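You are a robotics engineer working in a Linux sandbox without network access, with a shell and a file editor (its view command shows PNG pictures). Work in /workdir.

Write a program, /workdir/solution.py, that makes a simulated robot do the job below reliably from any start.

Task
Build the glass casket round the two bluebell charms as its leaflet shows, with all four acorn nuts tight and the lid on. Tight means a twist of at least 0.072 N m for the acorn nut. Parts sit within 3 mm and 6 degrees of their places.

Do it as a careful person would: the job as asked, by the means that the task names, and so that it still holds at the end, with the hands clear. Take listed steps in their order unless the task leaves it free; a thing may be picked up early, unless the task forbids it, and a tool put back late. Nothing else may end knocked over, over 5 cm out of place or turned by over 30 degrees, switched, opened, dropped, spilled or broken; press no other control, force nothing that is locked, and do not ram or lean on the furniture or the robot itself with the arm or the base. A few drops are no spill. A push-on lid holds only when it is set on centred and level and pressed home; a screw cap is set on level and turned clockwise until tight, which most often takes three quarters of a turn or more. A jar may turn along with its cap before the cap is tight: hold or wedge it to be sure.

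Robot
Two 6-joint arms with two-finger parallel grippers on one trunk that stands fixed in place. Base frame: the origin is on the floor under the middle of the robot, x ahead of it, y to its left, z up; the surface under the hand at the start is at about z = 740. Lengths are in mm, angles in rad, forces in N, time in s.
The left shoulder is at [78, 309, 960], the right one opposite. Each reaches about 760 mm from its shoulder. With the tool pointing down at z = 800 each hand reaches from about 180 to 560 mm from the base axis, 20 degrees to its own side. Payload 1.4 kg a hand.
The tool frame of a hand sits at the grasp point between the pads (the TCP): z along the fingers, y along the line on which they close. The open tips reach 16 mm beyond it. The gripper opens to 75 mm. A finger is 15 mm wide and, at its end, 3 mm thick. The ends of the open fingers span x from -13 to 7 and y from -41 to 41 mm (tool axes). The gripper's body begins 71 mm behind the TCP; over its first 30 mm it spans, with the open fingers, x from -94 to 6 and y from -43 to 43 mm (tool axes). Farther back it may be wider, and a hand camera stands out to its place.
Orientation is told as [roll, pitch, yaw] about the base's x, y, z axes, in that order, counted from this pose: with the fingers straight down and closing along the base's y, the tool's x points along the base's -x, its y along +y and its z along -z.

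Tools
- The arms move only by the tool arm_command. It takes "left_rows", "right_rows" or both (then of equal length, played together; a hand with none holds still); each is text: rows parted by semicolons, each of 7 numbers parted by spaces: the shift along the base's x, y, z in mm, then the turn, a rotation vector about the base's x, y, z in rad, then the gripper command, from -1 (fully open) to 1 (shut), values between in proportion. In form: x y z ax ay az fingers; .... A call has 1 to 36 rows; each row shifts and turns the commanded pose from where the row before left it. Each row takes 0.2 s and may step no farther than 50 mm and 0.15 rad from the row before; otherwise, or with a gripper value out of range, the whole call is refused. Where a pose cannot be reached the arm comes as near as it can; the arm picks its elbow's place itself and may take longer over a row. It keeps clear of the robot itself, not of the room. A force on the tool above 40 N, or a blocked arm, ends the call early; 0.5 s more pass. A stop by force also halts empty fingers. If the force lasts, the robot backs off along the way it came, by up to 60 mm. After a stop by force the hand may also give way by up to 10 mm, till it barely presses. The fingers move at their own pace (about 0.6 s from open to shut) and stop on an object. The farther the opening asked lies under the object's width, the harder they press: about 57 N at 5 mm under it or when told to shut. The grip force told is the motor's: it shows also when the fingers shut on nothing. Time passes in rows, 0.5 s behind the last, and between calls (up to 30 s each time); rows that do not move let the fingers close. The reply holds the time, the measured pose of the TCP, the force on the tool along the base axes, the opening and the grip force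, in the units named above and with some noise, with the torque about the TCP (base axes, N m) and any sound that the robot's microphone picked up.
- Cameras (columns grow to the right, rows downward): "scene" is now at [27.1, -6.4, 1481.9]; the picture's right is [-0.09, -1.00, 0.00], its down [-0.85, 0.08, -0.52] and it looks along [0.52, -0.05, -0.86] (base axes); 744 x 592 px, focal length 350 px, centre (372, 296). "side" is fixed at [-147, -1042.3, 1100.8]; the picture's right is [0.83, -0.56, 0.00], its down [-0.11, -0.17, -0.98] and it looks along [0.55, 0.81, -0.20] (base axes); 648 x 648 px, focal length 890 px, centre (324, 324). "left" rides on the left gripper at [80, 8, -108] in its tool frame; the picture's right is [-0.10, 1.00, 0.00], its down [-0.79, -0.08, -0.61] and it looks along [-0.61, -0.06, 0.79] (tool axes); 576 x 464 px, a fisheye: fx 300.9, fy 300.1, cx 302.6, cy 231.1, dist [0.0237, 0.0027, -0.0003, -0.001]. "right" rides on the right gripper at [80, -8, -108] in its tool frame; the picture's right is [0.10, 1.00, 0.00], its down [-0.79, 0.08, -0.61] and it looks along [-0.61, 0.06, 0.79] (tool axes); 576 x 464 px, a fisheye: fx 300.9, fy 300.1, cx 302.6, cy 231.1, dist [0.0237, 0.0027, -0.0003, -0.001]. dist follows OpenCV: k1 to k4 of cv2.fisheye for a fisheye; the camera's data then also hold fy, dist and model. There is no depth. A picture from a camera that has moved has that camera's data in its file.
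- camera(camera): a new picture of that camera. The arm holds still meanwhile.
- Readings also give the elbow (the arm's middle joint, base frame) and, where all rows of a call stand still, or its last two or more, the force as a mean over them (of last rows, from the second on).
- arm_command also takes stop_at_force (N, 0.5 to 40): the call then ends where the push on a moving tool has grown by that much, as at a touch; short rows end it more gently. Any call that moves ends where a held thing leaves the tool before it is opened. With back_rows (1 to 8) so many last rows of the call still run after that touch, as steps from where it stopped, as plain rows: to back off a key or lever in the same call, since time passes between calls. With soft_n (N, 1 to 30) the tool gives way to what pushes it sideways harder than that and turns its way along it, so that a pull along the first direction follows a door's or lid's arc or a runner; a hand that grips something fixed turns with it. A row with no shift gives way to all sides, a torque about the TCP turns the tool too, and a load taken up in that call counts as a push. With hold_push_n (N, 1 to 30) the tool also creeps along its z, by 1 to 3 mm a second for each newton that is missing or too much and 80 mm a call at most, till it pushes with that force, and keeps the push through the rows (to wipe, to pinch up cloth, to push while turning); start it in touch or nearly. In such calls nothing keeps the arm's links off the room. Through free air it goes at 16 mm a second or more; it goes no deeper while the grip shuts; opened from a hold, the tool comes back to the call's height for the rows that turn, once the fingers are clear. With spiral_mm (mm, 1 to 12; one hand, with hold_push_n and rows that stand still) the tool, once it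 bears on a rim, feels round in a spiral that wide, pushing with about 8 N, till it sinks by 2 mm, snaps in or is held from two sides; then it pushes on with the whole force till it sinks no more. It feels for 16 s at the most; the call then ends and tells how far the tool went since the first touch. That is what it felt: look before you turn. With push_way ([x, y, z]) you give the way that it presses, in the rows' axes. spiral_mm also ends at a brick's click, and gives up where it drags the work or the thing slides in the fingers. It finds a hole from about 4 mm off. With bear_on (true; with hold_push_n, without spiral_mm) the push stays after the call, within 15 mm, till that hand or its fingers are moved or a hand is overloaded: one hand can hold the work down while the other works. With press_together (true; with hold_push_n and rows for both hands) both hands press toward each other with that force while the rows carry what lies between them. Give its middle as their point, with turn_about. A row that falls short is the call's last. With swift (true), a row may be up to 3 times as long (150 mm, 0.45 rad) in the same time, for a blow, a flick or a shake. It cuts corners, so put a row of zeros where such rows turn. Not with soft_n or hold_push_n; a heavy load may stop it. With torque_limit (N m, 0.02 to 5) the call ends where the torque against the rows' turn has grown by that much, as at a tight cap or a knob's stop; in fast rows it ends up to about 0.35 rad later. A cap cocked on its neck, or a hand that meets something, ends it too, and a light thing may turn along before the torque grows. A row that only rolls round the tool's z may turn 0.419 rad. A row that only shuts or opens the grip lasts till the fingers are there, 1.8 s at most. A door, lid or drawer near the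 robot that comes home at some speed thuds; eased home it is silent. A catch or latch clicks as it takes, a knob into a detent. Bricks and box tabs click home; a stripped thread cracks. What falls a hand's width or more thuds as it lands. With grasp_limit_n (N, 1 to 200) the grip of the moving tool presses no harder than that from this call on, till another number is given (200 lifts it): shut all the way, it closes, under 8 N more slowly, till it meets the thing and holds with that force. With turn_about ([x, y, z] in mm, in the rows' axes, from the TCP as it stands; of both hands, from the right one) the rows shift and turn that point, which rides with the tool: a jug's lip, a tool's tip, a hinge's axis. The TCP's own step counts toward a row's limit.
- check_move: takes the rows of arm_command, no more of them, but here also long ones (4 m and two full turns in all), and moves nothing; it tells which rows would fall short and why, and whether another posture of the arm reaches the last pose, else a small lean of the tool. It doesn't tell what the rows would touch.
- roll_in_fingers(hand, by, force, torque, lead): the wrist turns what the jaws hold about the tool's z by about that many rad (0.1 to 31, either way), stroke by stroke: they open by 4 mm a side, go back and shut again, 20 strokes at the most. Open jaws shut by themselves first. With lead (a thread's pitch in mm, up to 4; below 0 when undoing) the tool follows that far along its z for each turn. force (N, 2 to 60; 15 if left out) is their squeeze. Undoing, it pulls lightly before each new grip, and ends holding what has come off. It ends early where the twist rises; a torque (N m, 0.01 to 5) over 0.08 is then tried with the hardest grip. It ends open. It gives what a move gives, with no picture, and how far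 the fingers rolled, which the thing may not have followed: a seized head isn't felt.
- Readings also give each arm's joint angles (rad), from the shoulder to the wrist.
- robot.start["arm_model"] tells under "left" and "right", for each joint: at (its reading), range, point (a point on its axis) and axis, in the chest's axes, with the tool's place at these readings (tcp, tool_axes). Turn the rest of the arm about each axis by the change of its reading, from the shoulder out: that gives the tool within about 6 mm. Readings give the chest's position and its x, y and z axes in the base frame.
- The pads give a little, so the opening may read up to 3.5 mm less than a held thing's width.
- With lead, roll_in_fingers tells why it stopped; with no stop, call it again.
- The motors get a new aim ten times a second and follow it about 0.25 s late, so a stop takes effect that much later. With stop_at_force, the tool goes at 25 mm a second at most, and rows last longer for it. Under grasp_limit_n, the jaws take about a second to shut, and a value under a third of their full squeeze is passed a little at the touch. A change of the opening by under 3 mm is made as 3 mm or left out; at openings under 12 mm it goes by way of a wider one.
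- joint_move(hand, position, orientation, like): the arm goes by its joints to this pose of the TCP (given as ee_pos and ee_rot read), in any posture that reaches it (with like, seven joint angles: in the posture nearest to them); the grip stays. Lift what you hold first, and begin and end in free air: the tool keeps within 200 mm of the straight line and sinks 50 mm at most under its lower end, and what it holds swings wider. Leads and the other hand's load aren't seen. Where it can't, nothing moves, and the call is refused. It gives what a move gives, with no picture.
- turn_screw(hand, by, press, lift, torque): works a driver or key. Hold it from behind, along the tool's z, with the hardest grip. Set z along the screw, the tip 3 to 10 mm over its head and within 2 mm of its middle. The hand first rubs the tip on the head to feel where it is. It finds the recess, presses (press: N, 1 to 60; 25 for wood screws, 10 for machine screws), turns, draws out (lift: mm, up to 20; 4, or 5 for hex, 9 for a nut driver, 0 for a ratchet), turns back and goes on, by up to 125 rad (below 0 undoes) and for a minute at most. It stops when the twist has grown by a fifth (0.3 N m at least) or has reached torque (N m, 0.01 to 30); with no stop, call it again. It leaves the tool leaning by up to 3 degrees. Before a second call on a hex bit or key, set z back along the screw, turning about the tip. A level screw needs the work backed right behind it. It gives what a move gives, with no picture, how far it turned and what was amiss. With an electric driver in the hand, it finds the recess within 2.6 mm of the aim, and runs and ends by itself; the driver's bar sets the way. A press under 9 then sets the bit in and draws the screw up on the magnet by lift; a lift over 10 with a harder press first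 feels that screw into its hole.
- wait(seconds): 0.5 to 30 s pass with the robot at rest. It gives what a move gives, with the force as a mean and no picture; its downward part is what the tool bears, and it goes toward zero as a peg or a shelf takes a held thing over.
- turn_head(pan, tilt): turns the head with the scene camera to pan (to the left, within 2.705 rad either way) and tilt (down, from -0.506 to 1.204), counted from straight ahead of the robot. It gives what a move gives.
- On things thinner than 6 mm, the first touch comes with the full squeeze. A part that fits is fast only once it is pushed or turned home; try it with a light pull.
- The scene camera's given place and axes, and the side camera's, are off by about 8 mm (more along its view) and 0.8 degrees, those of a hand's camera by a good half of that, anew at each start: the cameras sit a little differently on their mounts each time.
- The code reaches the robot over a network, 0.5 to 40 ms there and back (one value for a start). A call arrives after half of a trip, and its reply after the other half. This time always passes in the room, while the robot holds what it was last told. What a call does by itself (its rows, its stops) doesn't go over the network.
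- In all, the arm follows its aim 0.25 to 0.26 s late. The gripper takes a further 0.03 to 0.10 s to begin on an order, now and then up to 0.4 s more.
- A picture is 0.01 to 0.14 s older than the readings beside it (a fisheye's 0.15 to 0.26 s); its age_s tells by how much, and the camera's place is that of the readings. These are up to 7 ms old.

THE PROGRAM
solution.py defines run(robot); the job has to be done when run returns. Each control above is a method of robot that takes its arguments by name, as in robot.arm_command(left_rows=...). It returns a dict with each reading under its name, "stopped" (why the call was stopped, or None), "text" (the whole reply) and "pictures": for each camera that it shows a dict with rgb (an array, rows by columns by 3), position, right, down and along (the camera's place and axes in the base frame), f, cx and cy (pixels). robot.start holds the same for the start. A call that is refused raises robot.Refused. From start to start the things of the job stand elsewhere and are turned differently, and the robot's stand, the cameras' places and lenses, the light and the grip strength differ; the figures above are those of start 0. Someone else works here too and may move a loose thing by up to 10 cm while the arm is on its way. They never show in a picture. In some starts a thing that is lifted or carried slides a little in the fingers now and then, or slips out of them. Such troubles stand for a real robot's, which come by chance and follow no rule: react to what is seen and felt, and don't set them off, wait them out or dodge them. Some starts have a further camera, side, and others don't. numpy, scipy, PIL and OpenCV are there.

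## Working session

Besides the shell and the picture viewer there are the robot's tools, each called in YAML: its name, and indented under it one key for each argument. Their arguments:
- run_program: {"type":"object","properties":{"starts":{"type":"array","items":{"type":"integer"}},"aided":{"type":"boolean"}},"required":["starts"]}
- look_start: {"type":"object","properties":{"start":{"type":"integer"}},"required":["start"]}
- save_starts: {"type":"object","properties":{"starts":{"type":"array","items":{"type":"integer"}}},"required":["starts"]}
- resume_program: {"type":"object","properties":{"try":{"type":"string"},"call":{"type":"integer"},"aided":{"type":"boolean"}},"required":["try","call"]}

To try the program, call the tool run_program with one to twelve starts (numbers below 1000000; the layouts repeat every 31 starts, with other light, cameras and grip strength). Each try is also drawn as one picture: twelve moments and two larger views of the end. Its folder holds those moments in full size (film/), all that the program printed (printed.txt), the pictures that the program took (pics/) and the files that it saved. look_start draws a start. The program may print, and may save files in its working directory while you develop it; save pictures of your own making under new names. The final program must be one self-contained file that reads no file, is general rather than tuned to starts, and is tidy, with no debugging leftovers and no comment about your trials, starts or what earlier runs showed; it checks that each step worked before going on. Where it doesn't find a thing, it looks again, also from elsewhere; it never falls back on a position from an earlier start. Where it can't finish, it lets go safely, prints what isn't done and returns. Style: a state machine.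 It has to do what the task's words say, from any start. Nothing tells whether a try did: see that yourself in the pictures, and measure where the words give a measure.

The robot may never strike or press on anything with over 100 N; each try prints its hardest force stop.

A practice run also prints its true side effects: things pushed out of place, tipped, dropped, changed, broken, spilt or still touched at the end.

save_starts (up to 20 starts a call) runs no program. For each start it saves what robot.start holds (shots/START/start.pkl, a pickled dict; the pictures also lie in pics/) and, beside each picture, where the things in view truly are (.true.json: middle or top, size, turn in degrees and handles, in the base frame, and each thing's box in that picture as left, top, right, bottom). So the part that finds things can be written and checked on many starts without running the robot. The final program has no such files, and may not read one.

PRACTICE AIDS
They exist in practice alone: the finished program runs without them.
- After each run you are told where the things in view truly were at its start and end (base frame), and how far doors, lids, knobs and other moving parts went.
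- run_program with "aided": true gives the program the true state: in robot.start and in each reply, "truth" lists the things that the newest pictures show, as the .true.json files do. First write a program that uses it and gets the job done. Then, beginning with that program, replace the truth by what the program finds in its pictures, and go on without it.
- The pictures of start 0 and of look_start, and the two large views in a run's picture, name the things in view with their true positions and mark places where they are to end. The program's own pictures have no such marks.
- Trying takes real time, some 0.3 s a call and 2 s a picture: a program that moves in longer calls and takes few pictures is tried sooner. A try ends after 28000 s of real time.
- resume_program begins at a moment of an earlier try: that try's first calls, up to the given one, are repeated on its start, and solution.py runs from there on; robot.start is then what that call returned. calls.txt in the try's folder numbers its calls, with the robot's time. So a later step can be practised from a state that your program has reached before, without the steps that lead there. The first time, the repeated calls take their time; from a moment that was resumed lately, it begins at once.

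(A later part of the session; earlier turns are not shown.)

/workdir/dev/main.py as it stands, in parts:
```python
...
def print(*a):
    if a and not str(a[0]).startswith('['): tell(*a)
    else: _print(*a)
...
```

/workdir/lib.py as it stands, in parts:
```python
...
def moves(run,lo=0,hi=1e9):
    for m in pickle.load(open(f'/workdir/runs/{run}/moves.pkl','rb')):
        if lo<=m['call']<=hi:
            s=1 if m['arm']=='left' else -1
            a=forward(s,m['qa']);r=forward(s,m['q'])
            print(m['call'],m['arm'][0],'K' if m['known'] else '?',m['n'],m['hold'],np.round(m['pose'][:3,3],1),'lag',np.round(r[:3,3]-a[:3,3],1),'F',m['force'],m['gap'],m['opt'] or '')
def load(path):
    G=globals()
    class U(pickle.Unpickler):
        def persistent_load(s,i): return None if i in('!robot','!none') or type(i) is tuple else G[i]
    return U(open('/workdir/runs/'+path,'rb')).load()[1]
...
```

```bash
cd /workdir; python3 - <<'E'
import pickle
for r in ('031_start0','031_start3'):
    m=pickle.load(open(f'runs/{r}/moves.pkl','rb'))
    print(r,[(x['call'],x['gap'],x['opt'].get('grasp_limit_n')) for x in m if x['opt'].get('grasp_limit_n')][:24])
E
sed -n 1,40p src/f_chart.py | cut -c1-200; sed -n 112,146p src/f_chart.py; ls runs | tail -12
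```

```text
031_start0 [(88, 57.9, 14), (105, 11.7, 60), (125, 57.6, 14), (152, 32.7, 25), (202, 32.7, 25), (230, 2.1, 50), (278, 2.1, 50), (313, 2.1, 50), (343, 2.1, 50), (387, 2.1, 50), (435, 2.1, 50), (463, 15.6, 40), (479, 2.1, 50), (511, 15.6, 40), (530, 12.0, 60), (571, 11.4, 30), (597, 11.4, 30), (642, 12.0, 11), (651, 12.0, 11), (660, 12.3, 11), (670, 12.3, 11), (680, 12.3, 11), (691, 12.0, 11), (702, 12.0, 11)]
031_start3 [(80, 57.6, 14), (97, 12.8, 40), (116, 11.7, 60), (137, 57.8, 14), (171, 57.8, 14), (212, 32.5, 25), (249, 32.5, 25), (268, 32.7, 25)]


# ---------------------------------------------------------------- finding things by their colours

def pane_paint(k, half):
    """Where a pane shows in the rack, and where a longer one would."""
    spots = [(s * x, (k - 1.5) * PANE_PITCH, z) for s in (1, -1) for x in (40, 45, 50) for z in (30, 40, 50)]
    return ("glass" if half > 40 else "no glass", spots)


# Points of each thing, and the colour that they show.
PAINT = {
    "cushion": [("crimson", patch(45, 25, 12, 9)), ("table", frame(55, 35, 6))],
    "rim board": [("brass", frame(57.5, 37.5, 21, 6)), ("cream", patch(20, 14, 8)), ("solid", frame(67, 47, 8)),
                  ("table", frame(78, 60, 8))],
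    "lid": [("brass", [p for p in frame(51, 31, 10, 4) if abs(p[0]) + abs(p[1]) < 76]), ("table", frame(62, 42, 6)),
            ("blue", frame(38, 18, 8))],
    "base": [("wood", patch(44, 24, 12, 9)), ("solid", frame(61, 41, 12)), ("table", frame(73, 53, 8)),
             ("solid", [(x, y, z) for x, y in STUDS for z in (21, 30, 40, 50)] * 2)],
    "rack": [("solid", frame(61, 91, 8)), ("table", frame(72, 102, 8)), ("wood or brass", patch(24, 72, 21, 48) * 3)],
    "nut board": [("cream", patch(130, 30, 8, 15)), ("table", frame(142, 42, 6, 8))],
    "bead board": [("cream", frame(80, 70, 8) + patch(25, 25, 8, 51) * 4), ("table", frame(92, 82, 6)),
                   ("bead", [(x, y, 21) for x in (-50, 0, 50) for y in (-50, 0, 50)] * 2)],
    "leaflet": [("paper", [(z * LEAFLET_LEAN, y, z) for z in (6, 30, 60, 90) for y in np.linspace(-205, 205, 30)]),
                ("table", [(-7, y, 0) for y in np.linspace(-220, 220, 60)]),
                ("table", [(z * LEAFLET_LEAN, y, z) for z in (0, 6, 12, 21, 30, 40) for y in (-220, 220)] * 3)],
    "rim": [("brass", frame(57.5, 37.5, 4, 5)), ("no brass", frame(70, 50, 4) + frame(45, 25, 4))],
}


def paint_of(thing):
    paint = PAINT[thing.kind]
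    if thing.kind == "rack":
        return paint + [pane_paint(round(seat[1, 3] / PANE_PITCH + 1.5), part.solids[0, 1, 0]) for part, seat in thing.parts.items()]
    return [("solid" if thing.parts and tint == "wood" else tint, points) for tint, points in paint]


def ramp(value, zero, one):
    return np.clip((value - zero) / (one - zero), -1, 1)

        return cv2.convexHull((axis[cells] + (400, 0)).astype(np.float32))[:, 0]

    def small_things(self, close=True):
        """What looks like a nut or a charm: (merit, kind, place), best first."""
        eye, cell = self.view.pose[:3, 3], 1.5
        axis = np.arange(-1.2, 1.2, cell / (eye[2] - TABLE)) * (eye[2] - TABLE)
        grid = np.stack(np.meshgrid(axis + eye[0], axis + eye[1], [TABLE + 9], indexing="ij"), -1)[:, :, 0]
        r = norm(np.indices((37, 37)) - 18, axis=0) * cell

        def mean(image, inner, outer):
            ring = ((r >= inner) & (r < outer)).astype(np.float32)
            return cv2.filter2D(image, -1, ring / ring.sum())

        if close:
            brass = self.values("pure brass", grid)
            ring = mean(cv2.dilate(brass, np.ones((3, 3))), 14.5, 17.5)
            maps = {"charm": (3 * ring - mean(brass, 0, 9) - mean(brass, 24, 27)) / 5 + 0.2,
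                    "nut": (mean(brass, 0, 5.5) - mean(brass, 12, 16)) / 2}
        else:
            dark, brass = self.values("dark or brass", grid), self.values("brass", grid)
            maps = {"charm": mean(dark, 10, 17) * 0.9 - mean(dark, 23, 27) * 0.4 + 0.1,
                    "nut": (mean(brass, 0, 4) + mean(dark, 0, 5.5) - 2 * mean(dark, 12, 16)) / 4}
        kept, seen = [], overlooks(self.view, grid)
        for kind, merit in maps.items():
            peaks = np.argwhere((merit == cv2.dilate(merit, np.ones((9, 9)))) & (merit > (0.55 if close else 0.33)) & seen)
            for i, j in sorted(peaks, key=lambda peak: -merit[tuple(peak)]):
                if all(norm(grid[i, j] - place) > (26 if other == "charm" else 11) for _, other, place in kept):
                    kept.append((merit[i, j], kind, grid[i, j]))
        return sorted(kept, key=lambda entry: -entry[0])


GRID = np.array(list(itertools.product(range(160, 820, 12), range(-540, 541, 12))), float)
LEAST_MERIT = {"cushion": 0.5, "rim board": 0.5, "lid": 0.5, "base": 0.5, "rack": 0.42, "nut board": 0.5, "leaflet": 0.5}


030_start50
030_start53
030_start56
030_start57
031_start0
031_start3
031_start6
031_start8
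032_start0
033_start0
034_start8
035_start6
```

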